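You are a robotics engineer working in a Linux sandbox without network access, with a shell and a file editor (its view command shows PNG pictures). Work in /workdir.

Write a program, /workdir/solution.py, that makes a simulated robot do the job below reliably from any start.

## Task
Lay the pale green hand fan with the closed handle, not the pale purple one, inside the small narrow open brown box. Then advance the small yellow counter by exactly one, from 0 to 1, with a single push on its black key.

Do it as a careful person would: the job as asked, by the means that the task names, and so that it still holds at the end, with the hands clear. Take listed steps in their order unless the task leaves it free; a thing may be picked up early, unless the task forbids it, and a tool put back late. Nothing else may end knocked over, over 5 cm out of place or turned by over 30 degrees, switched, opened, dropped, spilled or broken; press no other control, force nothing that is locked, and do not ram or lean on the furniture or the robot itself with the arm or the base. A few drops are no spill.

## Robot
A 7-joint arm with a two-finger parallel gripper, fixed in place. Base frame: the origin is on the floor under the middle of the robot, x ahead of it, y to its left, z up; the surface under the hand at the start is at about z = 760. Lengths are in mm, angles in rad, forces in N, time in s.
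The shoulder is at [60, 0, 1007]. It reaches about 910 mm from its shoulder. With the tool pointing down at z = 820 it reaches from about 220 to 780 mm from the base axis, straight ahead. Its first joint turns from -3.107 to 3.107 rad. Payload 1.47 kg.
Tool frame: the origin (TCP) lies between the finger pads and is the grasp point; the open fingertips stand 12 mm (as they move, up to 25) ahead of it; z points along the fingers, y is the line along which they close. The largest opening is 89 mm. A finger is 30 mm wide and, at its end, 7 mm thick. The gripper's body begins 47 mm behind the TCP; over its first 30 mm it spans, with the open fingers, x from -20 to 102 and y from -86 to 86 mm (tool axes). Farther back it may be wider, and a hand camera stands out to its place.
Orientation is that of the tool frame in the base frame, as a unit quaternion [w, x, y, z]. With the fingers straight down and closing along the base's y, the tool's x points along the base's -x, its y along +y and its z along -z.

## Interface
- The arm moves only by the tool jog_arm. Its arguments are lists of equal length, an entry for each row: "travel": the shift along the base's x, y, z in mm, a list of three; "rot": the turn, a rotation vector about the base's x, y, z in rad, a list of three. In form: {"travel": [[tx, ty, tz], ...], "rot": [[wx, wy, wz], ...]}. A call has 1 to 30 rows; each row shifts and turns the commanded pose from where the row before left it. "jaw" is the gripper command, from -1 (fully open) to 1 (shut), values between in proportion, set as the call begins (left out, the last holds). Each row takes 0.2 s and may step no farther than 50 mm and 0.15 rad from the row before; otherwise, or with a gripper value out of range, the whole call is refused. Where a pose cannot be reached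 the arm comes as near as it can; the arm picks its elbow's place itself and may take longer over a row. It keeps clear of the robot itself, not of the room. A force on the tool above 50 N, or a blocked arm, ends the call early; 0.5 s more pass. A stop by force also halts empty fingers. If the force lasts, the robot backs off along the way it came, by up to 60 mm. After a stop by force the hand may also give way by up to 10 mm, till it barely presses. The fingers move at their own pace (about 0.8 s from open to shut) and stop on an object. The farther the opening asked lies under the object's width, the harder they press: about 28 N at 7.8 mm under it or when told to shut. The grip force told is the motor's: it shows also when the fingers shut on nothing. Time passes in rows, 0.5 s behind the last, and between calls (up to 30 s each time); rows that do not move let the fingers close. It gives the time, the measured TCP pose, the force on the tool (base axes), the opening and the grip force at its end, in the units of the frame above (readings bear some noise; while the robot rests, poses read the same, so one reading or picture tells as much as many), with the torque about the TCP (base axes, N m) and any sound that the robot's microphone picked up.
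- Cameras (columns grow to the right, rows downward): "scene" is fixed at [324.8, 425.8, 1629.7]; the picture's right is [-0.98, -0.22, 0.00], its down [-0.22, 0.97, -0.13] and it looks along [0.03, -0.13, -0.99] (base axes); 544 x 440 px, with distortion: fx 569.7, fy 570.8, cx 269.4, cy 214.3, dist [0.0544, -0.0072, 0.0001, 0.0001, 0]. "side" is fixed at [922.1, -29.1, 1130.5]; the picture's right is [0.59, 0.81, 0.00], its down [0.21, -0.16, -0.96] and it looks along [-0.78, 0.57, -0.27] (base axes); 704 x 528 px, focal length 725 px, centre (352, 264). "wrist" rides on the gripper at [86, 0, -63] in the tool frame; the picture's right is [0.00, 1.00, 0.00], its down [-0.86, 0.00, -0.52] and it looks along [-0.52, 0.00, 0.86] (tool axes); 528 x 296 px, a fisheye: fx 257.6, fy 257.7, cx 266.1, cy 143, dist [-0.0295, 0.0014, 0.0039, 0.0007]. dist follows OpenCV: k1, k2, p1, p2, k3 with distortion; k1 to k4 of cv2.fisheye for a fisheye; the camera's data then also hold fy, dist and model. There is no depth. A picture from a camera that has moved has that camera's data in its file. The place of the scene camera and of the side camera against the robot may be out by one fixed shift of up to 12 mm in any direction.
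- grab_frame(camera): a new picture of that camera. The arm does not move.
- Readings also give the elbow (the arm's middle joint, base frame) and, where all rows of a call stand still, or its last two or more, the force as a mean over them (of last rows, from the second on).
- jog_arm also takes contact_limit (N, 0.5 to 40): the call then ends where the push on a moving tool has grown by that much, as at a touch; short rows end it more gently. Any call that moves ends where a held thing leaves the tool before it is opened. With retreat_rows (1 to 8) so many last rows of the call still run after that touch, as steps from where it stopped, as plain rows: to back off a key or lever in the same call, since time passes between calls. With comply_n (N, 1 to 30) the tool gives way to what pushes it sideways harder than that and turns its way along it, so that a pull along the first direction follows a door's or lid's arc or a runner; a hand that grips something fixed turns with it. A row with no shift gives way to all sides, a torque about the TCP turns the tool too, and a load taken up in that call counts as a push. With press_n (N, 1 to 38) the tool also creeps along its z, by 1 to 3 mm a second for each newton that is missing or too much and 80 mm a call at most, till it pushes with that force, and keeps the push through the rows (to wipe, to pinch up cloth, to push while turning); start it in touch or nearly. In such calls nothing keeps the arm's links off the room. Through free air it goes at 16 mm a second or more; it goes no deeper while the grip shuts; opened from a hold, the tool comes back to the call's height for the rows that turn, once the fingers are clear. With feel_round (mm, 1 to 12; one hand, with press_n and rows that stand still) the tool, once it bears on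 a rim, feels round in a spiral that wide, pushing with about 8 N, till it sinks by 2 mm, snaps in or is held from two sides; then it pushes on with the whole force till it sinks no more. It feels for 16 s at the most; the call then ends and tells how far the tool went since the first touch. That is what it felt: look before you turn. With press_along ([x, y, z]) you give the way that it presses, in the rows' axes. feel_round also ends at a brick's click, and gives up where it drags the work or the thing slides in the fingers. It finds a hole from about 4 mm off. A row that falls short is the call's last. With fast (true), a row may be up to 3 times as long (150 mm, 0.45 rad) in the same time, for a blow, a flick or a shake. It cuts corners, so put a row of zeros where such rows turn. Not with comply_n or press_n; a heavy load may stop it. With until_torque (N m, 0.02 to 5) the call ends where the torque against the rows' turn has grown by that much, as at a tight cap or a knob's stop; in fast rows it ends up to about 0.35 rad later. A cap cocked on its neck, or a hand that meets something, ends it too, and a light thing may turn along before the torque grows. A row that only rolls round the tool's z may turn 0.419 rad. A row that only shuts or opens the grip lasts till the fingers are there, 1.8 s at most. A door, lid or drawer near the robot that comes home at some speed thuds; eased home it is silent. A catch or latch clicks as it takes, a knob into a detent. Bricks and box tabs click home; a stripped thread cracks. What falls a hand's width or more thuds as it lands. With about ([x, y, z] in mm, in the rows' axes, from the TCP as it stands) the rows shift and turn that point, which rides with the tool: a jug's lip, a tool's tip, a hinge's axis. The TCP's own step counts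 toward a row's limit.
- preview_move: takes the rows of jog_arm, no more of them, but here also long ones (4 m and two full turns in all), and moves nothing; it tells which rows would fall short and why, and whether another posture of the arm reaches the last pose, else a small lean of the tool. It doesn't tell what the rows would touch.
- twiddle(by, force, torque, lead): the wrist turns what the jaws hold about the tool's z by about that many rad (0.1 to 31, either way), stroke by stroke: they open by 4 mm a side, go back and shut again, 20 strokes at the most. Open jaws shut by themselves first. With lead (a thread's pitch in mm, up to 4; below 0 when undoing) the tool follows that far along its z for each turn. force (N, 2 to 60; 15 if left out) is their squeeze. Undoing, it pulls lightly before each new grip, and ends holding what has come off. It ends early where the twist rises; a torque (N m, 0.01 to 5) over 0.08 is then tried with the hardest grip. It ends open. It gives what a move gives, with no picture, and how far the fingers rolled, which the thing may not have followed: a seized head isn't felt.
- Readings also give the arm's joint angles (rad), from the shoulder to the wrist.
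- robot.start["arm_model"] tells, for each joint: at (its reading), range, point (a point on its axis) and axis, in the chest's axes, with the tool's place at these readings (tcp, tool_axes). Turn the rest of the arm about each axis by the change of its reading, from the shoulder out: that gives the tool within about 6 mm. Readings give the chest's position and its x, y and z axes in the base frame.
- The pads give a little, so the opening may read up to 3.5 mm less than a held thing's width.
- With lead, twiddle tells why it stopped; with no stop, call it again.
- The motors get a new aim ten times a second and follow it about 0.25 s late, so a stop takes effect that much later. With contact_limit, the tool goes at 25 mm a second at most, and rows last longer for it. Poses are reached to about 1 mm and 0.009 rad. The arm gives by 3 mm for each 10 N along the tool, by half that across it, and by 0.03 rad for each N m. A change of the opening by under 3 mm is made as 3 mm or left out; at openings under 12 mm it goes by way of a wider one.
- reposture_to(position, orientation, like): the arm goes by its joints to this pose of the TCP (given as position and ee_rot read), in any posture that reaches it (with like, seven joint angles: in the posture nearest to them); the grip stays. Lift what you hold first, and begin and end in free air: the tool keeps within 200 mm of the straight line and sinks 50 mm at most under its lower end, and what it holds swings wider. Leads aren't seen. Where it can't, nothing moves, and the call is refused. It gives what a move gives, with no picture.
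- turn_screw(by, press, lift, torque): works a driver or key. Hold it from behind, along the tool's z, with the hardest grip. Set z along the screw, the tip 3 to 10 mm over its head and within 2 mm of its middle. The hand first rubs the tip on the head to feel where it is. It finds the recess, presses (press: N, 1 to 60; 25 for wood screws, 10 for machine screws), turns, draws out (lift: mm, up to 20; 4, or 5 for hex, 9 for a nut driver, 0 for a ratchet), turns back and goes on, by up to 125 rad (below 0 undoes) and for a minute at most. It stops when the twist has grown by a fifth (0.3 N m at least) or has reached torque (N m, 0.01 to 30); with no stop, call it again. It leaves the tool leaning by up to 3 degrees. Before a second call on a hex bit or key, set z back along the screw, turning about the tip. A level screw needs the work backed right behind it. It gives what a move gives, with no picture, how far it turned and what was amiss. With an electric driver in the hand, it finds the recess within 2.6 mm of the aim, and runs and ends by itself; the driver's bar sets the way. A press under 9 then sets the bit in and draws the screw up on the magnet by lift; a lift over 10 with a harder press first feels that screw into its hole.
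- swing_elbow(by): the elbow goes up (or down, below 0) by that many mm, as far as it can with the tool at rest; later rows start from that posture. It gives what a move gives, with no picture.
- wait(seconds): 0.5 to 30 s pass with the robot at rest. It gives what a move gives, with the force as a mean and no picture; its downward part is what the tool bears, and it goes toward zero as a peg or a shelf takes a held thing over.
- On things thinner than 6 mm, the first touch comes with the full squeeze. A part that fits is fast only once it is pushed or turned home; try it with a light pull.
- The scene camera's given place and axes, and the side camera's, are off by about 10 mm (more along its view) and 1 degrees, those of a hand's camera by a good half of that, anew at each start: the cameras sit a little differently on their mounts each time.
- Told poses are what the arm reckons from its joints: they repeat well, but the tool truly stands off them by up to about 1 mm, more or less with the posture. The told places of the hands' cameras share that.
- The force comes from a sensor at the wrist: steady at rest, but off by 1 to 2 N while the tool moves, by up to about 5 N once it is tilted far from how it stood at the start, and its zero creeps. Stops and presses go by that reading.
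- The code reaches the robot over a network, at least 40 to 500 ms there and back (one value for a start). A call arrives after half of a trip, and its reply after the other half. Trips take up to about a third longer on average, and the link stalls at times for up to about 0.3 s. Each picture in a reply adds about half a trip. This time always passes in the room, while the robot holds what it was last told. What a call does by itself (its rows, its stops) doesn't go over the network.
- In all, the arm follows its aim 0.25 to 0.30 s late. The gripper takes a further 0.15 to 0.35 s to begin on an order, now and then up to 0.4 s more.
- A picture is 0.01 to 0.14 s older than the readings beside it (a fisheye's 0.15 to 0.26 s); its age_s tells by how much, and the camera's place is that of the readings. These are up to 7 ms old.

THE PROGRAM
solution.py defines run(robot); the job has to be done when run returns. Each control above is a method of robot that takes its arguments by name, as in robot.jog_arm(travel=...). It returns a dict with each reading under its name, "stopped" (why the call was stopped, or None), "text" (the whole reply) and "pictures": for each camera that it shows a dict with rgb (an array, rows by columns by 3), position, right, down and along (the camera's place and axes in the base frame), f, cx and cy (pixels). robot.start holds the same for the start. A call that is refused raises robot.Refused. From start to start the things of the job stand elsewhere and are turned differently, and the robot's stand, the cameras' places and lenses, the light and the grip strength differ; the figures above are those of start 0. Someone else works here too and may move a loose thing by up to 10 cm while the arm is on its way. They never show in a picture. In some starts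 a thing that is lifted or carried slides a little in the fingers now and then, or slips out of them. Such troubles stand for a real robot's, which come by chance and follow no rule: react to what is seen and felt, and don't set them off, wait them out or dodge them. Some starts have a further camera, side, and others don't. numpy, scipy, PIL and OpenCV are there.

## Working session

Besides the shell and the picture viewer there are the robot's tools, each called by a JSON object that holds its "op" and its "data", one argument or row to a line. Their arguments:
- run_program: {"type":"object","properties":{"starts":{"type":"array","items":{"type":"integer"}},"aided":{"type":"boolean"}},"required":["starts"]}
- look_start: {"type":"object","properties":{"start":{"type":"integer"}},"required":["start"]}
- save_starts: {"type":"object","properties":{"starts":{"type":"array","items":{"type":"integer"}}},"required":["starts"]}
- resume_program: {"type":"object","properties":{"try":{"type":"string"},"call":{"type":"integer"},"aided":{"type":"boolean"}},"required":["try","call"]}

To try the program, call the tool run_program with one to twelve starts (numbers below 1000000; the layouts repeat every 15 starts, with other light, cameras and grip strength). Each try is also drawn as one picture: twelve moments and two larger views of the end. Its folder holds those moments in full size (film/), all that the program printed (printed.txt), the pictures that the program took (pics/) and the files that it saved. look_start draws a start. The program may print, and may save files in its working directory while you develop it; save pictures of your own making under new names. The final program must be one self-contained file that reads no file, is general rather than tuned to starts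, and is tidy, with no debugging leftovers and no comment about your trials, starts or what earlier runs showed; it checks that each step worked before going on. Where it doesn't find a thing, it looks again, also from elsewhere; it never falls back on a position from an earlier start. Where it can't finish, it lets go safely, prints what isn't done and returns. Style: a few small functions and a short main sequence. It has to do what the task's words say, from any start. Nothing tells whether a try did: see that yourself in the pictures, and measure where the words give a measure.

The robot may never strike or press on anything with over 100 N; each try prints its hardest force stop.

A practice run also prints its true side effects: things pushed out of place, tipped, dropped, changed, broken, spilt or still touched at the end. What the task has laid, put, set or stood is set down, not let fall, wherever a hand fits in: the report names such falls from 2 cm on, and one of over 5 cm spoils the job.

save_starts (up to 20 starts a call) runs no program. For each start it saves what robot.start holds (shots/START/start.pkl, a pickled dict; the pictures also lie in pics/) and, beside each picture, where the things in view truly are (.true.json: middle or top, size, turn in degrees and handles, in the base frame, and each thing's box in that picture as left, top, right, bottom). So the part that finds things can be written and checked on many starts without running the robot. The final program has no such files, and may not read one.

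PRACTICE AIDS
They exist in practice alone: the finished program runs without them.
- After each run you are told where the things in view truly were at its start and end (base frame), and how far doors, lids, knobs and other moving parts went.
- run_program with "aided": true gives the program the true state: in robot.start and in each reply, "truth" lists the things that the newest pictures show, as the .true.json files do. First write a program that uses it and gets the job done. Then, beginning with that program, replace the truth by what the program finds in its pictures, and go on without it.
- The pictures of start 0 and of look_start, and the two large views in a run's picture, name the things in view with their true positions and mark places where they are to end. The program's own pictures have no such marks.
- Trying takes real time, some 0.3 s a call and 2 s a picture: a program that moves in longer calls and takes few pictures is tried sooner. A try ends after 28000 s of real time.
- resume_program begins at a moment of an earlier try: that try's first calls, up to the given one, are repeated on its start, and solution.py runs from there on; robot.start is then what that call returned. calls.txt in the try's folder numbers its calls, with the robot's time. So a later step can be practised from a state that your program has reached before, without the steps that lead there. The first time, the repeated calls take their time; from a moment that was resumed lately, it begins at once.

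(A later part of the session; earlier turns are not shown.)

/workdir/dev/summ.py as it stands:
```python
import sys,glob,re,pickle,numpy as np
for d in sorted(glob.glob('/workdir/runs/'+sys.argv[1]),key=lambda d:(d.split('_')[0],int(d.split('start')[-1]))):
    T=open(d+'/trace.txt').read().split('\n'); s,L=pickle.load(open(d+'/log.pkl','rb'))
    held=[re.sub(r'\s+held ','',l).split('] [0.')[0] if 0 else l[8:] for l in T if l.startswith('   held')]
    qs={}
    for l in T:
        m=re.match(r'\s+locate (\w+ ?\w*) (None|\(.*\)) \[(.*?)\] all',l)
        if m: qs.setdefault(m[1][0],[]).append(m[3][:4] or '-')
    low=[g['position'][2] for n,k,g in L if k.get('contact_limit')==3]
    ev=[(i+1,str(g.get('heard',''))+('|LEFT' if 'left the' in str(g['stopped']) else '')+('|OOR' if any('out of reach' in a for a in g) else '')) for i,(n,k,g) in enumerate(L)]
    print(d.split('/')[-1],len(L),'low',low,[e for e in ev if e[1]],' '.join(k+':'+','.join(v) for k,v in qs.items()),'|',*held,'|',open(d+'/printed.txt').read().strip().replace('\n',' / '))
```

{"op": "run_program", "data": {
  "starts": [119,120,121,122,123,124,125,126,127,128,129,130]
}}

```text
start 119: the program ran to its end; ended at 77 s after 41 calls; force stops 0; side effects: none; picture: runs/018_start119/film.png
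truly, at the start (base frame, mm): finished fan middle [566.0, 425.0, 792.0], turned 45.0 degrees; fan box top [802.0, 112.0, 761.0], turned 32.0 degrees; count key middle [461.0, 583.0, 785.0], slid to -0.0 (shut 0.0, open 2.0); fan impeller middle [530.0, 389.0, 783.0], turned to 0.0 degrees (shut 0.0, open 360.0); zero key middle [490.0, 554.0, 785.0], slid to -0.0 (shut 0.0, open 2.0); handle cover middle [586.0, 445.0, 790.0], turned 45.0 degrees; green fan power button middle [593.0, 452.0, 794.0], slid to -0.0 (shut 0.0, open 1.0); tally counter middle [481.0, 580.0, 771.0], turned -45.0 degrees; air tester switch middle [570.0, 641.0, 811.0], turned to 0.0 degrees (shut 0.0, open 90.0)
truly, at the end (base frame, mm): finished fan middle [803.0, 112.0, 796.0], turned -58.0 degrees; fan box top [801.0, 111.0, 761.0], turned 32.0 degrees; count key middle [461.0, 583.0, 785.0], slid to -0.0 (shut 0.0, open 2.0); zero key middle [490.0, 554.0, 785.0], slid to -0.0 (shut 0.0, open 2.0); tally counter middle [481.0, 580.0, 771.0], turned -45.0 degrees; air tester switch middle [570.0, 641.0, 811.0], turned to 0.0 degrees (shut 0.0, open 90.0); vane wheel middle [763.0, 594.0, 985.0], turned to 0.0 degrees (shut 0.0, open 360.0); bare fan housing middle [220.0, 786.0, 792.0], turned 147.0 degrees; motor plug middle [192.0, 785.0, 792.0], turned to -0.0 degrees (shut 0.0, open 170.0); cooler plug middle [200.0, 802.0, 797.0], turned to -0.0 degrees (shut 0.0, open 170.0); battery plug middle [205.0, 809.0, 794.0], turned to -0.0 degrees (shut 0.0, open 170.0); wired board middle [144.0, 754.0, 783.0], turned -57.0 degrees; wired fan middle [129.0, 776.0, 792.0], turned -57.0 degrees
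truly, parts that move: count key slides from 0 (shut) to 2 (open) mm: -0 at the start, -0 to -0 on the way, -0 at the end; fan impeller turns from 0 (shut) to 360 (open) degrees: 0 at the start, 0 to 4.9 on the way, 4.9 at the end; zero key slides from 0 (shut) to 2 (open) mm: -0 at the start, -0 to -0 on the way, -0 at the end; green fan power button slides from 0 (shut) to 1 (open) mm: -0 at the start, -0 to -0 on the way, -0 at the end; air tester switch turns from 0 (shut) to 90 (open) degrees: 0 at the start, 0 to 0 on the way, 0 at the end; vane wheel turns from 0 (shut) to 360 (open) degrees: 0 at the start, 0 to 0 on the way, 0 at the end; purple fan power button slides from 0 (shut) to 1 (open) mm: -0 at the start, -0 to -0 on the way, -0 at the end; bench scale tare button slides from 0 (shut) to 2 (open) mm: -0 at the start, -0 to -0 on the way, -0 at the end

start 120: the program ran to its end; ended at 67 s after 41 calls; force stops 0; side effects: none; picture: runs/018_start120/film.png
truly, at the start (base frame, mm): finished fan middle [530.0, 389.0, 792.0], turned 45.0 degrees; fan box top [370.0, 407.0, 761.0], turned 125.0 degrees; count key middle [425.0, 547.0, 785.0], slid to -0.0 (shut 0.0, open 2.0); fan box middle [370.0, 407.0, 795.0], turned 125.0 degrees; wired board middle [109.0, 718.0, 783.0], turned -57.0 degrees; motor plug middle [156.0, 750.0, 792.0], turned to -0.0 degrees (shut 0.0, open 170.0); zero key middle [454.0, 518.0, 785.0], slid to -0.0 (shut 0.0, open 2.0); bare fan housing middle [185.0, 750.0, 792.0], turned 147.0 degrees; wired board middle [-15.0, 657.0, 783.0], turned -131.0 degrees; cooler plug middle [165.0, 766.0, 797.0], turned to -0.0 degrees (shut 0.0, open 170.0); wired fan middle [3.0, 678.0, 792.0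], turned -131.0 degrees; tally counter middle [445.0, 545.0, 771.0], turned -45.0 degrees; wired fan middle [94.0, 741.0, 792.0], turned -57.0 degrees; battery plug middle [170.0, 773.0, 794.0], turned to -0.0 degrees (shut 0.0, open 170.0); wired board middle [-41.0, 704.0, 783.0], turned -127.0 degrees; wired fan middle [-25.0, 726.0, 792.0], turned -127.0 degrees
truly, at the end (base frame, mm): finished fan middle [370.0, 408.0, 796.0], turned 35.0 degrees; fan box top [370.0, 407.0, 761.0], turned 125.0 degrees; count key middle [426.0, 547.0, 785.0], slid to -0.0 (shut 0.0, open 2.0); zero key middle [455.0, 518.0, 785.0], slid to -0.0 (shut 0.0, open 2.0); tally counter middle [445.0, 545.0, 771.0], turned -45.0 degrees; air tester switch middle [534.0, 605.0, 811.0], turned to 0.0 degrees (shut 0.0, open 90.0); green fan power button middle [402.0, 430.0, 798.0], slid to -0.0 (shut 0.0, open 1.0); handle cover middle [393.0, 424.0, 793.0], turned 35.0 degrees; fan box middle [370.0, 407.0, 795.0], turned 125.0 degrees; fan impeller middle [329.0, 379.0, 787.0], turned to 1.5 degrees (shut 0.0, open 360.0); vane wheel middle [728.0, 559.0, 985.0], turned to 0.0 degrees (shut 0.0, open 360.0); bare fan housing middle [185.0, 750.0, 792.0], turned 147.0 degrees; cooler plug middle [165.0, 766.0, 797.0], turned to -0.0 degrees (shut 0.0, open 170.0); battery plug middle [170.0, 773.0, 794.0], turned to -0.0 degrees (shut 0.0, open 170.0); wired board middle [109.0, 718.0, 783.0], turned -57.0 degrees; wired fan middle [94.0, 741.0, 792.0], turned -57.0 degrees
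truly, parts that move: count key slides from 0 (shut) to 2 (open) mm: -0 at the start, -0 to -0 on the way, -0 at the end; motor plug turns from 0 (shut) to 170 (open) degrees: -0 at the start, -0 to -0 on the way, -0 at the end; zero key slides from 0 (shut) to 2 (open) mm: -0 at the start, -0 to -0 on the way, -0 at the end; cooler plug turns from 0 (shut) to 170 (open) degrees: -0 at the start, -0 to -0 on the way, -0 at the end; battery plug turns from 0 (shut) to 170 (open) degrees: -0 at the start, -0 to -0 on the way, -0 at the end; fan impeller turns from 0 (shut) to 360 (open) degrees: 0 at the start, 0 to 1.5 on the way, 1.5 at the end; green fan power button slides from 0 (shut) to 1 (open) mm: -0 at the start, -0 to -0 on the way, -0 at the end; air tester switch turns from 0 (shut) to 90 (open) degrees: 0 at the start, 0 to 0 on the way, 0 at the end

start 121: the program ran to its end; ended at 72 s after 41 calls; force stops 0; side effects: none; picture: runs/018_start121/film.png
truly, at the start (base frame, mm): finished fan middle [601.0, 389.0, 792.0], turned 45.0 degrees; fan box top [669.0, 198.0, 761.0], turned 51.0 degrees; count key middle [496.0, 548.0, 785.0], slid to -0.0 (shut 0.0, open 2.0); fan impeller middle [566.0, 354.0, 783.0], turned to 0.0 degrees (shut 0.0, open 360.0); handle cover middle [621.0, 410.0, 790.0], turned 45.0 degrees; fan box middle [669.0, 198.0, 795.0], turned 51.0 degrees; green fan power button middle [629.0, 417.0, 794.0], slid to -0.0 (shut 0.0, open 1.0); zero key middle [525.0, 519.0, 785.0], slid to -0.0 (shut 0.0, open 2.0); tally counter middle [516.0, 545.0, 771.0], turned -45.0 degrees
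truly, at the end (base frame, mm): finished fan middle [668.0, 200.0, 796.0], turned -40.0 degrees; fan box top [669.0, 199.0, 761.0], turned 51.0 degrees; count key middle [496.0, 548.0, 785.0], slid to -0.0 (shut 0.0, open 2.0); zero key middle [525.0, 519.0, 785.0], slid to -0.0 (shut 0.0, open 2.0); tally counter middle [516.0, 545.0, 771.0], turned -45.0 degrees; air tester switch middle [605.0, 606.0, 811.0], turned to 0.0 degrees (shut 0.0, open 90.0); vane wheel middle [799.0, 559.0, 985.0], turned to 0.0 degrees (shut 0.0, open 360.0); bare fan housing middle [256.0, 750.0, 792.0], turned 147.0 degrees; cooler plug middle [236.0, 766.0, 797.0], turned to -0.0 degrees (shut 0.0, open 170.0); battery plug middle [241.0, 773.0, 794.0], turned to -0.0 degrees (shut 0.0, open 170.0); wired board middle [180.0, 718.0, 783.0], turned -57.0 degrees; wired fan middle [165.0, 741.0, 792.0], turned -57.0 degrees; fan box middle [669.0, 199.0, 795.0], turned 51.0 degrees; handle cover middle [690.0, 182.0, 793.0], turned -40.0 degrees; green fan power button middle [699.0, 175.0, 798.0], slid to -0.0 (shut 0.0, open 1.0)
truly, parts that move: count key slides from 0 (shut) to 2 (open) mm: -0 at the start, -0 to -0 on the way, -0 at the end; fan impeller turns from 0 (shut) to 360 (open) degrees: 0 at the start, 0 to 4.5 on the way, 4.4 at the end; green fan power button slides from 0 (shut) to 1 (open) mm: -0 at the start, -0 to -0 on the way, -0 at the end; zero key slides from 0 (shut) to 2 (open) mm: -0 at the start, -0 to -0 on the way, -0 at the end; air tester switch turns from 0 (shut) to 90 (open) degrees: 0 at the start, 0 to 0 on the way, 0 at the end; vane wheel turns from 0 (shut) to 360 (open) degrees: 0 at the start, 0 to 0 on the way, 0 at the end; cooler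 plug turns from 0 (shut) to 170 (open) degrees: -0 at the start, -0 to -0 on the way, -0 at the end; battery plug turns from 0 (shut) to 170 (open) degrees: -0 at the start, -0 to -0 on the way, -0 at the end

start 122: the program ran to its end; ended at 66 s after 41 calls; force stops 0; side effects: none; picture: runs/018_start122/film.png
truly, at the start (base frame, mm): finished fan middle [566.0, 354.0, 792.0], turned 45.0 degrees; fan box top [695.0, 7.0, 761.0], turned -44.0 degrees; count key middle [461.0, 512.0, 785.0], slid to -0.0 (shut 0.0, open 2.0); fan box middle [695.0, 7.0, 795.0], turned -44.0 degrees; fan impeller middle [530.0, 318.0, 783.0], turned to 0.0 degrees (shut 0.0, open 360.0); handle cover middle [586.0, 374.0, 790.0], turned 45.0 degrees; green fan power button middle [593.0, 382.0, 794.0], slid to -0.0 (shut 0.0, open 1.0)
truly, at the end (base frame, mm): finished fan middle [695.0, 6.0, 796.0], turned 46.0 degrees; fan box top [696.0, 7.0, 761.0], turned -44.0 degrees; count key middle [461.0, 512.0, 785.0], slid to -0.0 (shut 0.0, open 2.0); zero key middle [490.0, 483.0, 785.0], slid to -0.0 (shut 0.0, open 2.0); tally counter middle [481.0, 509.0, 771.0], turned -45.0 degrees; air tester switch middle [570.0, 570.0, 811.0], turned to 0.0 degrees (shut 0.0, open 90.0); vane wheel middle [763.0, 524.0, 985.0], turned to 0.0 degrees (shut 0.0, open 360.0); bare fan housing middle [220.0, 715.0, 792.0], turned 147.0 degrees; cooler plug middle [200.0, 731.0, 797.0], turned to -0.0 degrees (shut 0.0, open 170.0); battery plug middle [205.0, 738.0, 794.0], turned to -0.0 degrees (shut 0.0, open 170.0); wired board middle [144.0, 683.0, 783.0], turned -57.0 degrees; wired fan middle [129.0, 706.0, 792.0], turned -57.0 degrees
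truly, parts that move: count key slides from 0 (shut) to 2 (open) mm: -0 at the start, -0 to -0 on the way, -0 at the end; fan impeller turns from 0 (shut) to 360 (open) degrees: 0 at the start, -1.9 to 0 on the way, -1.9 at the end; green fan power button slides from 0 (shut) to 1 (open) mm: -0 at the start, -0 to -0 on the way, -0 at the end; bench scale tare button slides from 0 (shut) to 2 (open) mm: -0 at the start, -0 to -0 on the way, -0 at the end; purple fan power button slides from 0 (shut) to 1 (open) mm: -0 at the start, -0 to -0 on the way, -0 at the end; zero key slides from 0 (shut) to 2 (open) mm: -0 at the start, -0 to -0 on the way, -0 at the end; air tester switch turns from 0 (shut) to 90 (open) degrees: 0 at the start, 0 to 0 on the way, 0 at the end; vane wheel turns from 0 (shut) to 360 (open) degrees: 0 at the start, 0 to 0 on the way, 0 at the end

start 123: the program ran to its end; ended at 104 s after 57 calls; force stops 0; side effects: none; picture: runs/018_start123/film.png
truly, at the start (base frame, mm): finished fan middle [601.0, 389.0, 792.0], turned 45.0 degrees; fan box top [474.0, 298.0, 761.0], turned 38.0 degrees; count key middle [496.0, 548.0, 785.0], slid to -0.0 (shut 0.0, open 2.0); fan box middle [474.0, 298.0, 795.0], turned 38.0 degrees; fan impeller middle [566.0, 354.0, 783.0], turned to 0.0 degrees (shut 0.0, open 360.0); handle cover middle [621.0, 410.0, 790.0], turned 45.0 degrees; green fan power button middle [629.0, 417.0, 794.0], slid to -0.0 (shut 0.0, open 1.0); zero key middle [525.0, 519.0, 785.0], slid to -0.0 (shut 0.0, open 2.0)
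truly, at the end (base frame, mm): finished fan middle [474.0, 298.0, 796.0], turned -52.0 degrees; fan box top [474.0, 298.0, 761.0], turned 38.0 degrees; count key middle [496.0, 547.0, 785.0], slid to -0.0 (shut 0.0, open 2.0); zero key middle [525.0, 518.0, 785.0], slid to -0.0 (shut 0.0, open 2.0); tally counter middle [516.0, 545.0, 771.0], turned -45.0 degrees; air tester switch middle [605.0, 606.0, 811.0], turned to 0.0 degrees (shut 0.0, open 90.0); fan box middle [474.0, 298.0, 795.0], turned 38.0 degrees; handle cover middle [492.0, 275.0, 793.0], turned -52.0 degrees; green fan power button middle [498.0, 267.0, 798.0], slid to -0.0 (shut 0.0, open 1.0); bare fan housing middle [256.0, 750.0, 792.0], turned 147.0 degrees; cooler plug middle [236.0, 766.0, 797.0], turned to -0.0 degrees (shut 0.0, open 170.0); battery plug middle [241.0, 773.0, 794.0], turned to -0.0 degrees (shut 0.0, open 170.0); wired board middle [180.0, 718.0, 783.0], turned -57.0 degrees; wired fan middle [165.0, 741.0, 792.0], turned -57.0 degrees
truly, parts that move: count key slides from 0 (shut) to 2 (open) mm: -0 at the start, -0 to -0 on the way, -0 at the end; fan impeller turns from 0 (shut) to 360 (open) degrees: 0 at the start, 0 to 8.1 on the way, 8.1 at the end; green fan power button slides from 0 (shut) to 1 (open) mm: -0 at the start, -0 to -0 on the way, -0 at the end; zero key slides from 0 (shut) to 2 (open) mm: -0 at the start, -0 to -0 on the way, -0 at the end; air tester switch turns from 0 (shut) to 90 (open) degrees: 0 at the start, 0 to 0 on the way, 0 at the end; purple fan power button slides from 0 (shut) to 1 (open) mm: -0 at the start, -0 to -0 on the way, -0 at the end; cooler plug turns from 0 (shut) to 170 (open) degrees: -0 at the start, -0 to -0 on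 the way, -0 at the end; battery plug turns from 0 (shut) to 170 (open) degrees: -0 at the start, -0 to -0 on the way, -0 at the end
Trying again: the fan slipped out of the fingers

start 124: the program ran to its end; ended at 70 s after 41 calls; force stops 0; side effects: none; picture: runs/018_start124/film.png
truly, at the start (base frame, mm): finished fan middle [530.0, 389.0, 792.0], turned 45.0 degrees; fan box top [546.0, 143.0, 761.0], turned -84.0 degrees; count key middle [425.0, 547.0, 785.0], slid to -0.0 (shut 0.0, open 2.0); fan box middle [546.0, 143.0, 795.0], turned -84.0 degrees; fan impeller middle [495.0, 354.0, 783.0], turned to 0.0 degrees (shut 0.0, open 360.0)
truly, at the end (base frame, mm): finished fan middle [544.0, 143.0, 796.0], turned 5.0 degrees; fan box top [546.0, 144.0, 761.0], turned -84.0 degrees; count key middle [426.0, 547.0, 785.0], slid to -0.0 (shut 0.0, open 2.0); zero key middle [455.0, 518.0, 785.0], slid to -0.0 (shut 0.0, open 2.0); tally counter middle [445.0, 545.0, 771.0], turned -45.0 degrees; air tester switch middle [534.0, 605.0, 811.0], turned to 0.0 degrees (shut 0.0, open 90.0); vane wheel middle [728.0, 559.0, 985.0], turned to 0.0 degrees (shut 0.0, open 360.0); bare fan housing middle [185.0, 750.0, 792.0], turned 147.0 degrees; motor plug middle [156.0, 750.0, 792.0], turned to -0.0 degrees (shut 0.0, open 170.0); cooler plug middle [165.0, 766.0, 797.0], turned to -0.0 degrees (shut 0.0, open 170.0); battery plug middle [170.0, 773.0, 794.0], turned to -0.0 degrees (shut 0.0, open 170.0); wired board middle [109.0, 718.0, 783.0], turned -57.0 degrees; wired fan middle [94.0, 741.0, 792.0], turned -57.0 degrees; fan box middle [546.0, 144.0, 795.0], turned -84.0 degrees; handle cover middle [572.0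, 146.0, 793.0], turned 5.0 degrees; green fan power button middle [583.0, 147.0, 798.0], slid to -0.0 (shut 0.0, open 1.0)
truly, parts that move: count key slides from 0 (shut) to 2 (open) mm: -0 at the start, -0 to -0 on the way, -0 at the end; fan impeller turns from 0 (shut) to 360 (open) degrees: 0 at the start, 0 to 0.3 on the way, 0.3 at the end; purple fan power button slides from 0 (shut) to 1 (open) mm: -0 at the start, -0 to -0 on the way, -0 at the end; green fan power button slides from 0 (shut) to 1 (open) mm: -0 at the start, -0 to -0 on the way, -0 at the end; zero key slides from 0 (shut) to 2 (open) mm: -0 at the start, -0 to -0 on the way, -0 at the end; air tester switch turns from 0 (shut) to 90 (open) degrees: 0 at the start, 0 to 0 on the way, 0 at the end; vane wheel turns from 0 (shut) to 360 (open) degrees: 0 at the start, 0 to 0 on the way, 0 at the end; cooler plug turns from 0 (shut) to 170 (open) degrees: -0 at the start, -0 to -0 on the way, -0 at the end

start 125: the program ran to its end; ended at 88 s after 41 calls; force stops 0; side effects: none; picture: runs/018_start125/film.png
truly, at the start (base frame, mm): finished fan middle [566.0, 354.0, 792.0], turned 45.0 degrees; fan box top [728.0, -38.0, 761.0], turned 34.0 degrees; count key middle [461.0, 512.0, 785.0], slid to -0.0 (shut 0.0, open 2.0); fan impeller middle [530.0, 318.0, 783.0], turned to 0.0 degrees (shut 0.0, open 360.0); handle cover middle [586.0, 374.0, 790.0], turned 45.0 degrees
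truly, at the end (base frame, mm): finished fan middle [728.0, -36.0, 796.0], turned -56.0 degrees; fan box top [729.0, -38.0, 761.0], turned 34.0 degrees; count key middle [461.0, 512.0, 785.0], slid to -0.0 (shut 0.0, open 2.0); zero key middle [490.0, 483.0, 785.0], slid to -0.0 (shut 0.0, open 2.0); tally counter middle [481.0, 509.0, 771.0], turned -45.0 degrees; air tester switch middle [570.0, 570.0, 811.0], turned to 0.0 degrees (shut 0.0, open 90.0); vane wheel middle [763.0, 524.0, 985.0], turned to 0.0 degrees (shut 0.0, open 360.0); bare fan housing middle [220.0, 715.0, 792.0], turned 147.0 degrees; motor plug middle [192.0, 714.0, 792.0], turned to -0.0 degrees (shut 0.0, open 170.0); cooler plug middle [200.0, 731.0, 797.0], turned to -0.0 degrees (shut 0.0, open 170.0); battery plug middle [205.0, 738.0, 794.0], turned to -0.0 degrees (shut 0.0, open 170.0); wired board middle [144.0, 683.0, 783.0], turned -57.0 degrees; wired fan middle [129.0, 706.0, 792.0], turned -57.0 degrees
truly, parts that move: count key slides from 0 (shut) to 2 (open) mm: -0 at the start, -0 to -0 on the way, -0 at the end; fan impeller turns from 0 (shut) to 360 (open) degrees: 0 at the start, 0 to 3.9 on the way, 3.9 at the end; green fan power button slides from 0 (shut) to 1 (open) mm: -0 at the start, -0 to -0 on the way, -0 at the end; zero key slides from 0 (shut) to 2 (open) mm: -0 at the start, -0 to -0 on the way, -0 at the end; vane wheel turns from 0 (shut) to 360 (open) degrees: 0 at the start, 0 to 0 on the way, 0 at the end; air tester switch turns from 0 (shut) to 90 (open) degrees: 0 at the start, 0 to 0 on the way, 0 at the end; purple fan power button slides from 0 (shut) to 1 (open) mm: -0 at the start, -0 to -0 on the way, -0 at the end; bench scale tare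 button slides from 0 (shut) to 2 (open) mm: -0 at the start, -0 to -0 on the way, -0 at the end

start 126: the program ran to its end; ended at 80 s after 41 calls; force stops 0; side effects: none; picture: runs/018_start126/film.png
truly, at the start (base frame, mm): finished fan middle [531.0, 389.0, 792.0], turned 45.0 degrees; fan box top [545.0, 187.0, 761.0], turned 173.0 degrees; count key middle [426.0, 547.0, 785.0], slid to -0.0 (shut 0.0, open 2.0); wired board middle [-15.0, 658.0, 783.0], turned -131.0 degrees; wired fan middle [3.0, 678.0, 792.0], turned -131.0 degrees; wired board middle [109.0, 718.0, 783.0], turned -57.0 degrees
truly, at the end (base frame, mm): finished fan middle [546.0, 186.0, 796.0], turned 82.0 degrees; fan box top [546.0, 188.0, 761.0], turned 173.0 degrees; count key middle [426.0, 547.0, 785.0], slid to -0.0 (shut 0.0, open 2.0); zero key middle [455.0, 518.0, 785.0], slid to -0.0 (shut 0.0, open 2.0); tally counter middle [446.0, 544.0, 771.0], turned -45.0 degrees; air tester switch middle [535.0, 605.0, 811.0], turned to 0.0 degrees (shut 0.0, open 90.0); bare fan housing middle [185.0, 750.0, 792.0], turned 147.0 degrees; motor plug middle [157.0, 750.0, 792.0], turned to -0.0 degrees (shut 0.0, open 170.0); cooler plug middle [165.0, 766.0, 797.0], turned to -0.0 degrees (shut 0.0, open 170.0); battery plug middle [170.0, 773.0, 794.0], turned to -0.0 degrees (shut 0.0, open 170.0); green fan power button middle [551.0, 225.0, 798.0], slid to -0.0 (shut 0.0, open 1.0); handle cover middle [550.0, 214.0, 793.0], turned 82.0 degrees; wired board middle [109.0, 718.0, 783.0], turned -57.0 degrees; fan box middle [546.0, 188.0, 795.0], turned 173.0 degrees; wired fan middle [94.0, 741.0, 792.0], turned -57.0 degrees
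truly, parts that move: count key slides from 0 (shut) to 2 (open) mm: -0 at the start, -0 to -0 on the way, -0 at the end; fan impeller turns from 0 (shut) to 360 (open) degrees: 0 at the start, -4.2 to 0.1 on the way, -4.2 at the end; green fan power button slides from 0 (shut) to 1 (open) mm: -0 at the start, -0 to -0 on the way, -0 at the end; zero key slides from 0 (shut) to 2 (open) mm: -0 at the start, -0 to -0 on the way, -0 at the end; air tester switch turns from 0 (shut) to 90 (open) degrees: 0 at the start, 0 to 0 on the way, 0 at the end; purple fan power button slides from 0 (shut) to 1 (open) mm: -0 at the start, -0 to -0 on the way, -0 at the end; cooler plug turns from 0 (shut) to 170 (open) degrees: -0 at the start, -0 to -0 on the way, -0 at the end; battery plug turns from 0 (shut) to 170 (open) degrees: -0 at the start, -0 to -0 on the way, -0 at the end

start 127: the program ran to its end; ended at 93 s after 57 calls; force stops 0; side effects: none; picture: runs/018_start127/film.png
truly, at the start (base frame, mm): finished fan middle [550.0, 150.0, 792.0], turned 0.0 degrees; fan box top [690.0, -79.0, 761.0], turned -77.0 degrees; count key middle [588.0, 336.0, 785.0], slid to -0.0 (shut 0.0, open 2.0); zero key middle [588.0, 295.0, 785.0], slid to -0.0 (shut 0.0, open 2.0); tally counter middle [600.0, 320.0, 771.0], turned -90.0 degrees; handle cover middle [579.0, 150.0, 790.0], turned 0.0 degrees; green fan power button middle [590.0, 150.0, 794.0], slid to -0.0 (shut 0.0, open 1.0)
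truly, at the end (base frame, mm): finished fan middle [690.0, -80.0, 796.0], turned 13.0 degrees; fan box top [690.0, -79.0, 761.0], turned -77.0 degrees; count key middle [588.0, 336.0, 785.0], slid to -0.0 (shut 0.0, open 2.0); zero key middle [588.0, 295.0, 785.0], slid to -0.0 (shut 0.0, open 2.0); tally counter middle [600.0, 320.0, 771.0], turned -90.0 degrees; air tester switch middle [706.0, 300.0, 811.0], turned to 0.0 degrees (shut 0.0, open 90.0); vane wheel middle [810.0, 130.0, 985.0], turned to 0.0 degrees (shut 0.0, open 360.0); bare fan housing middle [562.0, 649.0, 792.0], turned 102.0 degrees; cooler lead middle [560.0, 660.0, 795.0], turned to -0.0 degrees (shut 0.0, open 170.0); battery lead middle [568.0, 661.0, 793.0], turned to -0.0 degrees (shut 0.0, open 170.0); motor plug middle [541.0, 669.0, 792.0], turned to -0.0 degrees (shut 0.0, open 170.0); wired board middle [485.0, 681.0, 783.0], turned -102.0 degrees; wired fan middle [491.0, 707.0, 792.0], turned -102.0 degrees; handle cover middle [718.0, -73.0, 793.0], turned 13.0 degrees; green fan power button middle [728.0, -70.0, 798.0], slid to -0.0 (shut 0.0, open 1.0); fan box middle [690.0, -79.0, 795.0], turned -77.0 degrees
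truly, parts that move: count key slides from 0 (shut) to 2 (open) mm: -0 at the start, -0 to -0 on the way, -0 at the end; zero key slides from 0 (shut) to 2 (open) mm: -0 at the start, -0 to -0 on the way, -0 at the end; green fan power button slides from 0 (shut) to 1 (open) mm: -0 at the start, -0 to -0 on the way, -0 at the end; air tester switch turns from 0 (shut) to 90 (open) degrees: 0 at the start, 0 to 0 on the way, 0 at the end; purple fan power button slides from 0 (shut) to 1 (open) mm: -0 at the start, -0 to -0 on the way, -0 at the end; fan impeller turns from 0 (shut) to 360 (open) degrees: -0 at the start, -0 to -0 on the way, -0 at the end; vane wheel turns from 0 (shut) to 360 (open) degrees: 0 at the start, 0 to 0 on the way, 0 at the end; bench scale tare button slides from 0 (shut) to 2 (open) mm: -0 at the start, -0 to -0 on the way, -0 at the end
Trying again: the fan slipped out of the fingers

start 128: the program ran to its end; ended at 75 s after 41 calls; force stops 0; side effects: none; picture: runs/018_start128/film.png
truly, at the start (base frame, mm): finished fan middle [495.0, 354.0, 792.0], turned 45.0 degrees; fan box top [718.0, 32.0, 761.0], turned -77.0 degrees; count key middle [390.0, 512.0, 785.0], slid to -0.0 (shut 0.0, open 2.0)
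truly, at the end (base frame, mm): finished fan middle [717.0, 31.0, 796.0], turned 13.0 degrees; fan box top [718.0, 32.0, 761.0], turned -78.0 degrees; count key middle [390.0, 512.0, 785.0], slid to -0.0 (shut 0.0, open 2.0); zero key middle [419.0, 483.0, 785.0], slid to -0.0 (shut 0.0, open 2.0); tally counter middle [410.0, 509.0, 771.0], turned -45.0 degrees; air tester switch middle [499.0, 570.0, 811.0], turned to 0.0 degrees (shut 0.0, open 90.0); vane wheel middle [693.0, 524.0, 985.0], turned to 0.0 degrees (shut 0.0, open 360.0); bare fan housing middle [150.0, 715.0, 792.0], turned 147.0 degrees; cooler plug middle [130.0, 731.0, 797.0], turned to -0.0 degrees (shut 0.0, open 170.0); battery plug middle [135.0, 738.0, 794.0], turned to -0.0 degrees (shut 0.0, open 170.0); wired board middle [74.0, 683.0, 783.0], turned -57.0 degrees; wired fan middle [59.0, 706.0, 792.0], turned -57.0 degrees
truly, parts that move: count key slides from 0 (shut) to 2 (open) mm: -0 at the start, -0 to -0 on the way, -0 at the end; green fan power button slides from 0 (shut) to 1 (open) mm: -0 at the start, -0 to -0 on the way, -0 at the end; purple fan power button slides from 0 (shut) to 1 (open) mm: -0 at the start, -0 to -0 on the way, -0 at the end; vane wheel turns from 0 (shut) to 360 (open) degrees: 0 at the start, 0 to 0 on the way, 0 at the end; zero key slides from 0 (shut) to 2 (open) mm: -0 at the start, -0 to -0 on the way, -0 at the end; air tester switch turns from 0 (shut) to 90 (open) degrees: 0 at the start, 0 to 0 on the way, 0 at the end; cooler plug turns from 0 (shut) to 170 (open) degrees: -0 at the start, -0 to -0 on the way, -0 at the end; battery plug turns from 0 (shut) to 170 (open) degrees: -0 at the start, -0 to -0 on the way, -0 at the end

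start 129: the program ran to its end; ended at 110 s after 57 calls; force stops 0; side effects: none; picture: runs/018_start129/film.png
truly, at the start (base frame, mm): finished fan middle [495.0, 425.0, 792.0], turned 45.0 degrees; fan box top [667.0, 246.0, 761.0], turned -125.0 degrees; count key middle [390.0, 583.0, 785.0], slid to -0.0 (shut 0.0, open 2.0); fan impeller middle [459.0, 389.0, 783.0], turned to 0.0 degrees (shut 0.0, open 360.0); zero key middle [419.0, 554.0, 785.0], slid to -0.0 (shut 0.0, open 2.0); tally counter middle [410.0, 580.0, 771.0], turned -45.0 degrees; handle cover middle [515.0, 445.0, 790.0], turned 45.0 degrees; green fan power button middle [523.0, 452.0, 794.0], slid to -0.0 (shut 0.0, open 1.0); air tester switch middle [499.0, 641.0, 811.0], turned to 0.0 degrees (shut 0.0, open 90.0)
truly, at the end (base frame, mm): finished fan middle [666.0, 247.0, 796.0], turned -35.0 degrees; count key middle [390.0, 583.0, 785.0], slid to -0.0 (shut 0.0, open 2.0); zero key middle [419.0, 554.0, 785.0], slid to -0.0 (shut 0.0, open 2.0); tally counter middle [410.0, 580.0, 771.0], turned -45.0 degrees; air tester switch middle [499.0, 641.0, 811.0], turned to 0.0 degrees (shut 0.0, open 90.0); vane wheel middle [693.0, 594.0, 985.0], turned to 0.0 degrees (shut 0.0, open 360.0); bare fan housing middle [150.0, 786.0, 792.0], turned 147.0 degrees; motor plug middle [121.0, 785.0, 792.0], turned to -0.0 degrees (shut 0.0, open 170.0); cooler plug middle [130.0, 802.0, 797.0], turned to -0.0 degrees (shut 0.0, open 170.0); battery plug middle [135.0, 809.0, 794.0], turned to -0.0 degrees (shut 0.0, open 170.0); wired board middle [74.0, 754.0, 783.0], turned -57.0 degrees; fan impeller middle [625.0, 276.0, 787.0], turned to 3.8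 degrees (shut 0.0, open 360.0); wired fan middle [59.0, 776.0, 792.0], turned -57.0 degrees
truly, parts that move: count key slides from 0 (shut) to 2 (open) mm: -0 at the start, -0 to -0 on the way, -0 at the end; fan impeller turns from 0 (shut) to 360 (open) degrees: 0 at the start, 0 to 3.8 on the way, 3.8 at the end; zero key slides from 0 (shut) to 2 (open) mm: -0 at the start, -0 to -0 on the way, -0 at the end; green fan power button slides from 0 (shut) to 1 (open) mm: -0 at the start, -0 to -0 on the way, -0 at the end; air tester switch turns from 0 (shut) to 90 (open) degrees: 0 at the start, 0 to 0 on the way, 0 at the end; vane wheel turns from 0 (shut) to 360 (open) degrees: 0 at the start, 0 to 0 on the way, 0 at the end; motor plug turns from 0 (shut) to 170 (open) degrees: -0 at the start, -0 to -0 on the way, -0 at the end; purple fan power button slides from 0 (shut) to 1 (open) mm: -0 at the start, -0 to -0 on the way, -0 at the end
Trying again: the fan slipped out of the fingers

start 130: the program ran to its end; ended at 70 s after 41 calls; force stops 0; side effects: none; picture: runs/018_start130/film.png
truly, at the start (base frame, mm): finished fan middle [601.0, 389.0, 792.0], turned 45.0 degrees; fan box top [711.0, 220.0, 761.0], turned -124.0 degrees; count key middle [496.0, 548.0, 785.0], slid to -0.0 (shut 0.0, open 2.0); zero key middle [525.0, 519.0, 785.0], slid to -0.0 (shut 0.0, open 2.0); wired board middle [180.0, 718.0, 783.0], turned -57.0 degrees; tally counter middle [516.0, 545.0, 771.0], turned -45.0 degrees; wired board middle [56.0, 658.0, 783.0], turned -131.0 degrees; wired fan middle [73.0, 678.0, 792.0], turned -131.0 degrees; motor plug middle [227.0, 750.0, 792.0], turned to -0.0 degrees (shut 0.0, open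 170.0); bare fan housing middle [256.0, 750.0, 792.0], turned 147.0 degrees; cooler plug middle [236.0, 766.0, 797.0], turned to -0.0 degrees (shut 0.0, open 170.0); wired fan middle [165.0, 741.0, 792.0], turned -57.0 degrees; fan impeller middle [566.0, 354.0, 783.0], turned to 0.0 degrees (shut 0.0, open 360.0); wired board middle [30.0, 704.0, 783.0], turned -127.0 degrees; wired fan middle [46.0, 726.0, 792.0], turned -127.0 degrees; handle cover middle [621.0, 410.0, 790.0], turned 45.0 degrees
truly, at the end (base frame, mm): finished fan middle [709.0, 221.0, 796.0], turned -33.0 degrees; fan box top [711.0, 220.0, 761.0], turned -124.0 degrees; count key middle [496.0, 548.0, 785.0], slid to -0.0 (shut 0.0, open 2.0); zero key middle [525.0, 519.0, 785.0], slid to -0.0 (shut 0.0, open 2.0); tally counter middle [516.0, 545.0, 771.0], turned -45.0 degrees; air tester switch middle [605.0, 606.0, 811.0], turned to 0.0 degrees (shut 0.0, open 90.0); vane wheel middle [799.0, 559.0, 985.0], turned to 0.0 degrees (shut 0.0, open 360.0); bare fan housing middle [256.0, 750.0, 792.0], turned 147.0 degrees; cooler plug middle [236.0, 766.0, 797.0], turned to -0.0 degrees (shut 0.0, open 170.0); battery plug middle [241.0, 773.0, 794.0], turned to -0.0 degrees (shut 0.0, open 170.0); fan impeller middle [667.0, 249.0, 787.0], turned to 4.2 degrees (shut 0.0, open 360.0); wired board middle [180.0, 718.0, 783.0], turned -57.0 degrees; wired fan middle [165.0, 741.0, 792.0], turned -57.0 degrees; fan box middle [711.0, 220.0, 795.0], turned -124.0 degrees; handle cover middle [733.0, 206.0, 793.0], turned -33.0 degrees; green fan power button middle [741.0, 200.0, 798.0], slid to -0.0 (shut 0.0, open 1.0)
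truly, parts that move: count key slides from 0 (shut) to 2 (open) mm: -0 at the start, -0 to -0 on the way, -0 at the end; zero key slides from 0 (shut) to 2 (open) mm: -0 at the start, -0 to -0 on the way, -0 at the end; motor plug turns from 0 (shut) to 170 (open) degrees: -0 at the start, -0 to -0 on the way, -0 at the end; cooler plug turns from 0 (shut) to 170 (open) degrees: -0 at the start, -0 to -0 on the way, -0 at the end; fan impeller turns from 0 (shut) to 360 (open) degrees: 0 at the start, 0 to 4.2 on the way, 4.2 at the end; air tester switch turns from 0 (shut) to 90 (open) degrees: 0 at the start, 0 to 0 on the way, 0 at the end; green fan power button slides from 0 (shut) to 1 (open) mm: -0 at the start, -0 to -0 on the way, -0 at the end; purple fan power button slides from 0 (shut) to 1 (open) mm: -0 at the start, -0 to -0 on the way, -0 at the end
```

```bash
cd /workdir/dev; python summ.py '018_*' | cut -c1-260; for s in 123 127 129; do grep -A0 "left the tool" ../runs/018_start$s/trace.txt | cut -c1-150; grep "locate green" ../runs/018_start$s/trace.txt | cut -c1-70 | sed -n 3,4p; done
```

```text
018_start119 41 low [814.9] [(40, 'click')] g:0.8,1.0,1.0,0.91 o:1.0,1.0,0.99,1.0 c:1.0,0.96,0.94 | [0.9, -0.1, 13.1] [-0.1, -1.7, 0.2] [0.93, 0.89, 0.92] | 
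018_start120 41 low [809.2] [(40, 'click')] g:1.0,1.0,1.0,0.95 o:1.0,1.0,1.0,1.0 c:1.0,0.95,0.93 | [0.1, -0.2, 14.0] [0.0, -0.3, -0.1] [0.83, 0.83, 0.83] | 
018_start121 41 low [809.5] [(40, 'click')] g:0.99,0.99,0.98,0.97 o:1.0,1.0,1.0,1.0 c:1.0,0.95,0.94 | [-0.3, -0.0, 13.3] [0.0, -1.3, 0.0] [0.94, 0.95, 0.95] | 
018_start122 41 low [809.5] [(40, 'click')] g:0.83,1.0,0.99,0.99 o:0.97,1.0,1.0,1.0 c:1.0,0.96,0.95 | [0.8, -0.1, 12.5] [0.2, -1.5, -0.3] [0.75, 0.75, 0.75] | 
018_start123 57 low [809.3] [(16, '|LEFT'), (56, 'click')] g:0.79,1.0,1.0,1.0,1.0,0.97 o:0.98,0.99,1.0,1.0,1.0 c:1.0,0.95,0.94 | [-0.8, -0.1, 13.8] [-0.4, 0.1, -0.0] [0.74, 0.74, 0.74] | Trying again: the fan slipped out of the fingers
018_start124 41 low [809.3] [(40, 'click')] g:1.0,1.0,0.98,1.0 o:0.99,1.0,1.0,1.0 c:1.0,0.94,0.93 | [1.7, 0.1, 12.2] [0.0, -3.3, 0.3] [0.83, 0.83, 0.83] | 
018_start125 41 low [808.4] [(40, 'click')] g:1.0,0.96,0.99,0.96 o:1.0,1.0,1.0,1.0 c:1.0,0.93,0.94 | [-0.5, 0.1, 13.2] [-0.2, -0.3, -0.1] [0.94, 0.94, 0.94] | 
018_start126 41 low [808.8] [(40, 'click')] g:1.0,1.0,0.98,0.92 o:0.99,0.99,1.0,1.0 c:1.0,0.95,0.94 | [1.7, 0.1, 11.4] [0.3, -4.6, 0.1] [0.92, 0.93, 0.88] | 
018_start127 57 low [809.4] [(16, '|LEFT'), (56, 'click')] g:1.0,0.98,0.99,1.0,1.0,1.0 o:0.99,1.0,1.0,1.0,1.0 c:1.0,0.96,0.95 | [0.3, -0.1, 14.8] [0.0, -0.6, -0.0] [0.83, 0.83, 0.83] | Trying again: the fan slipped out of the fingers
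018_start128 41 low [809.1] [(40, 'click')] g:1.0,1.0,0.98,0.98 o:1.0,1.0,1.0,1.0 c:1.0,0.94,0.93 | [-0.4, -0.1, 12.7] [-0.4, -1.1, -0.2] [0.9, 0.92, 0.9] | 
018_start129 57 low [809.3] [(16, '|LEFT'), (56, 'click')] g:0.78,0.98,0.98,0.99,0.97,0.97 o:1.0,1.0,1.0,1.0,1.0 c:1.0,0.94,0.94 | [-0.1, -0.0, 14.1] [-0.1, -1.5, -0.1] [0.87, 0.87, 0.86] | Trying again: the fan slipped out of the fingers
018_start130 41 low [809.0] [(40, 'click')] g:1.0,1.0,0.98,1.0 o:0.99,1.0,1.0,1.0 c:1.0,0.98,0.94 | [1.0, -0.2, 11.6] [-0.5, -3.4, -0.0] [0.89, 0.89, 0.89] | 
16 jog_arm 3 {} 32.9 [601.6, 390.3, 898.4] [0.1, 0.2, -0.4] 0.0 {'stopped': 'stopped in row 3: the held thing left the tool; the commanded pose is now
   locate green fan ([601.6, 390.0, 758.0], 45.0) [1.0] all [1.0, 0.99
   locate green fan ([606.1, 385.7, 759.3], 44.4) [1.0] all [1.0, 1.0,
16 jog_arm 3 {} 29.6 [549.2, 150.9, 898.5] [0.0, 0.0, -0.2] 0.0 {'stopped': 'stopped in row 3: the held thing left the tool; the commanded pose is now
   locate green fan ([548.8, 150.8, 757.5], -0.0) [0.99] all [0.99, 0.
   locate green fan ([551.9, 140.5, 758.9], 0.7) [1.0] all [1.0, 1.0, 
16 jog_arm 3 {} 32.8 [495.1, 424.2, 898.1] [-0.1, -0.1, -0.2] 0.0 {'stopped': 'stopped in row 3: the held thing left the tool; the commanded pose is n
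   locate green fan ([494.4, 424.8, 757.4], 44.9) [0.98] all [0.98, 0.
   locate green fan ([496.1, 425.1, 758.5], 44.6) [0.99] all [0.99, 0.
```

```bash
cd /workdir; cp dev/sol.py solution.py; python -m pyflakes solution.py 2>&1 | head; awk 'length>120{print FILENAME": "FNR": "length}' solution.py; wc -l solution.py; grep -n "open(\|truth\|pickle" solution.py; sed -n '/^# -* the arm/,$p' solution.py
```

```text
python3.13: No module named pyflakes
solution.py: 81: 121
507 solution.py
# ---------------------------------------------------------------- the arm

def tool_pose(point, yaw, offset, least_lean=0):
    """Fingers down with the offset at the point, leaning outward as far as asked or as the arm's reach demands."""
    for lean in np.arange(least_lean, 0.6, 0.004):
        pose = (frame(point, lean * direction(bearing(point) - np.pi / 2)) @ frame(turn=yaw * UP)
                @ frame(turn=(np.pi, 0, 0)) @ frame(-offset))
        x, y, z = place(inv(pose), SHOULDER)
        if np.hypot(z + 247, np.hypot(x, y) - 76) < 641:
            break
    return pose


def rows_along(path):
    """Rows of travel and turn that lead through the poses, none of them turning too far."""
    rows = []
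    for here, there in zip(path, path[1:]):
        turn = Rotation.from_matrix((there @ inv(here))[:3, :3]).as_rotvec()
        pieces = int(norm(turn) / 0.14) + 1
        rows += pieces * [np.r_[place(there) - place(here), turn] / pieces]
    return np.array(rows)


class Arm:
    """The robot with its last reading, the places of the things, and the pose of the fan in its fingers."""

    def __init__(self, robot):
        self.robot, self.reading, self.held = robot, robot.start, None
        self.mount, self.mount_quality = inv(self.pose) @ told_camera(robot.start["pictures"]["wrist"]), 0.5
        scene = View(robot.start["pictures"]["scene"])
        self.places = {thing.name: locate(scene, thing) for thing in (FAN, BOX, COUNTER)}

    @property
    def pose(self):
        return frame(self.reading["position"], Rotation.from_quat(np.roll(self.reading["ee_rot"], -1)).as_rotvec())

    @property
    def offset(self):
        """The point of the tool frame that moves steer: the middle of the held fan, or else the TCP."""
        return np.zeros(3) if self.held is None else place(self.held, FAN_MIDDLE * UP)

    @property
    def point(self):
        return place(self.pose, self.offset)

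    def note(self, reading):
        self.reading = reading
        if self.held is not None and (reading["opening"] < 20 or "left the tool" in str(reading["stopped"])):
            self.places[FAN.name], self.held = self.pose @ self.held, None
            raise Setback("the fan slipped out of the fingers")

    def raise_elbow(self):
        """Faces outward with the elbow up, which keeps all joints far from their ends over the bench."""
        angle = bearing(self.point)
        pose = tool_pose(SHOULDER + 520 * direction(angle) + 50 * UP, angle, self.offset)
        orientation = np.roll(Rotation.from_matrix(pose[:3, :3]).as_quat(), 1)
        with suppress(self.robot.Refused):  # then the arm works on in the posture that it has
            self.note(self.robot.reposture_to(position=place(pose).tolist(), orientation=orientation.tolist(),
                                              like=[angle, 0.2, 0, 1.6, 0, 1.3, 0]))

    def open_to(self, opening):
        self.note(self.robot.jog_arm(travel=[[0, 0, 0]], rot=[[0, 0, 0]], jaw=1 - opening / 44.5))

    def move(self, goal, yaw, lean=0, step=35, rebound=0, **options):
        """A straight move. With a contact_limit it ends at a touch, and rises by the rebound at once."""
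        pose, start, roll = self.pose, self.point, self.reading["joint angles"][6]
        twist = wrap(heading(pose) - bearing(start) + roll) - roll
        turn = wrap(yaw - bearing(goal)) - twist + wrap(bearing(goal) - bearing(start))
        count = int(max(norm(goal - start) / step, abs(turn) / 0.12)) + 1
        path = [pose] + [tool_pose(start + t * (goal - start), heading(pose) + t * turn, self.offset, lean)
                         for t in np.arange(1, count + 1) / count]
        if rebound:
            path.append(frame(rebound * UP) @ path[-1])
            options["retreat_rows"] = 1
        rows = rows_along(path)
        for batch in np.split(rows, range(30, len(rows), 30)):
            self.note(self.robot.jog_arm(travel=batch[:, :3].tolist(), rot=batch[:, 3:].tolist(), **options))
            if self.reading["stopped"]:
                break
        if "contact_limit" not in options and norm(self.point - goal) > 10:
            raise Setback("the arm did not get where it was sent")

    def rise(self, height):
        self.move(self.point + max(BENCH + height - self.point[2], 0) * UP, heading(self.pose))

    def look(self, camera="wrist"):
        """A fresh view. The open fingers in it correct the camera's mount; a held fan in it, the hold."""
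        self.note(self.robot.wait(seconds=0.5))
        view = View(self.robot.grab_frame(camera=camera)["pictures"][camera])
        if camera != "wrist":
            return view
        ends = fingers(self.reading["opening"])
        if self.reading["opening"] > 80:
            seen, quality = fit(view, ends, self.pose, (6, 6, 6, 0.008, 0.008, 0.008))
            if quality > self.mount_quality:
                self.mount, self.mount_quality = inv(seen) @ view.camera, quality
        view.camera = self.pose @ self.mount
        view.blank(ends, self.pose)
        if self.held is not None:
            slack = (10, 1, 3, 0.01, 0.1, 0.01)
            fits = [fit(view, HANDLE, self.pose @ self.held @ frame((slide, 0, 0)), slack) for slide in (0, -12, 12)]
            seen, quality = max(fits, key=lambda found: found[1] + 0.1 * (found is fits[0]))
            if quality < 0.45:
                raise Setback("the fan does not sit right in the fingers")
            self.held = inv(self.pose) @ seen
            view.blank(FAN.parts, seen)
        return view


# ---------------------------------------------------------------- the job

def search(arm, thing, cameras):
    """A rough pose from one of the cameras. Between the looks an empty hand sweeps over the bench."""
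    sweep = sorted(np.radians([-20, 10, 40, 70]), key=lambda angle: abs(angle - bearing(arm.point)))
    while True:
        for camera in cameras:
            pose = locate(arm.look(camera), thing)
            if pose is not None:
                return pose
        if not sweep or arm.held is not None:
            raise Setback(f"the {thing.name} was not found")
        angle = sweep.pop(0)
        arm.move(SHOULDER + 560 * direction(angle) + 30 * UP, angle, lean=0.5)  # the camera looks straight down


def observe(arm, thing, ahead, height, tolerance):
    """The thing's pose, seen from over it. The hand follows it till it is within the tolerance of the last place."""
    for attempt in range(TRIES):
        expected = arm.places[thing.name]
        if expected is None:
            expected = search(arm, thing, ["scene", "wrist"] if attempt < 2 else ["wrist"])
        target, yaw = place(expected, thing.target), heading(expected)
        if thing is not FAN:
            yaw = bearing(target) + (wrap(yaw - bearing(target), np.pi) if thing is BOX else 0)
        arm.move(target + ahead * direction(yaw) + (BENCH + height - target[2]) * UP, yaw)
        seen = arm.places[thing.name] = locate(arm.look(), thing, expected)
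        if seen is not None and norm((seen - expected)[:2, 3]) < tolerance:
            return seen
    raise Setback(f"the {thing.name} could not be placed exactly")


def is_packed(arm):
    """Looks at the box and at the fan: does the fan lie on the box's floor?"""
    arm.open_to(89)
    box = observe(arm, BOX, 20, 170, 40)
    inside = inv(box) @ observe(arm, FAN, 20, 160, 40)
    return norm(place(inside)) < 22 and abs(wrap(heading(inside), np.pi)) < 0.25


def pick_up(arm):
    """Takes the fan by the top of its handle, so that later the hand stays above the box's rim."""
    fan = observe(arm, FAN, 0, 95, 8)
    grasp = np.r_[fan[:2, 3], BENCH + GRASP_HEIGHT]
    arm.move(grasp + 50 * UP, heading(fan))
    arm.open_to(44)
    arm.move(grasp, heading(fan), contact_limit=6)
    if arm.point[2] > grasp[2] + 8:
        raise Setback("the fingers met something above the fan")
    arm.open_to(0)
    if not 25 < arm.reading["opening"] < 33:
        arm.open_to(44)
        raise Setback("the fingers missed the fan's handle")
    arm.held = inv(arm.pose) @ frame(grasp - GRASP_HEIGHT * UP, heading(fan) * UP)
    arm.rise(CARRY_HEIGHT)


def lower(arm, spot, yaw, floor, force):
    """Lowers the held fan on the spot till it touches. Tells whether it came down to the floor."""
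    rest = np.r_[spot[:2, 3], BENCH + floor + FAN_MIDDLE]
    arm.move(np.r_[rest[:2], arm.point[2]], yaw)
    arm.move(rest - 8 * UP, yaw, step=15, contact_limit=force)
    return arm.point[2] < rest[2] + 15


def release(arm):
    arm.places[FAN.name], arm.held = arm.pose @ arm.held, None
    arm.open_to(35)


def lay_in_box(arm):
    box = observe(arm, BOX, 15, CARRY_HEIGHT, 8)
    yaw = heading(arm.pose) + wrap(heading(box) - heading(arm.pose), np.pi)
    if not lower(arm, box, yaw, BOX_FLOOR, 3):
        raise Setback("the fan met something on its way into the box")
    release(arm)


def clear(arm):
    """Ends with an empty hand above the things; a fan still held is set down where it was picked up."""
    try:
        if arm.held is not None:
            arm.rise(CARRY_HEIGHT)
            lower(arm, arm.places[FAN.name], heading(arm.places[FAN.name]), 0, 5)
            release(arm)
        arm.rise(160)
    except (Setback, arm.robot.Refused) as reason:
        print("While clearing the hand:", reason)


def pack_fan(arm):
    attempts = 0
    while not is_packed(arm):
        attempts += 1
        if attempts > 12:
            raise Setback("the fan does not lie in the box")
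        try:
            pick_up(arm)
            lay_in_box(arm)
        except Setback as reason:
            print("Trying again:", reason)
        clear(arm)


def count_one(arm):
    """Pushes the black key once. It only tries anew if the fingers cannot have reached the key."""
    arm.move(arm.point - 100 * direction(bearing(arm.point)), heading(arm.pose))  # clear of the tall things behind
    pushed = None
    for _ in range(TRIES):
        observe(arm, COUNTER, 15, 140, 40)
        key = np.r_[place(observe(arm, COUNTER, 0, 95, 8), COUNTER.target)[:2], BENCH + KEY_TOP]
        if pushed is not None and norm(key - pushed) < 10:
            break
        arm.move(key + 60 * UP, heading(arm.pose))
        arm.open_to(0)
        arm.move(key + 11 * UP, heading(arm.pose), step=2, rebound=20, contact_limit=5)
        if "click" in str(arm.reading.get("heard")):
            return
        pushed = key if arm.point[2] < key[2] + 50 else None
        clear(arm)
        arm.open_to(89)
    raise Setback("the key gave no click, so the count is not sure")


def run(robot):
    arm = Arm(robot)
    left = ["lay the fan in the box", "advance the counter"]
    try:
        arm.raise_elbow()
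        for step in (pack_fan, count_one):
            step(arm)
            left.pop(0)
    except (Setback, robot.Refused) as reason:
        print(f"Not done: {'; '.join(left)} ({reason}).")
    clear(arm)
```

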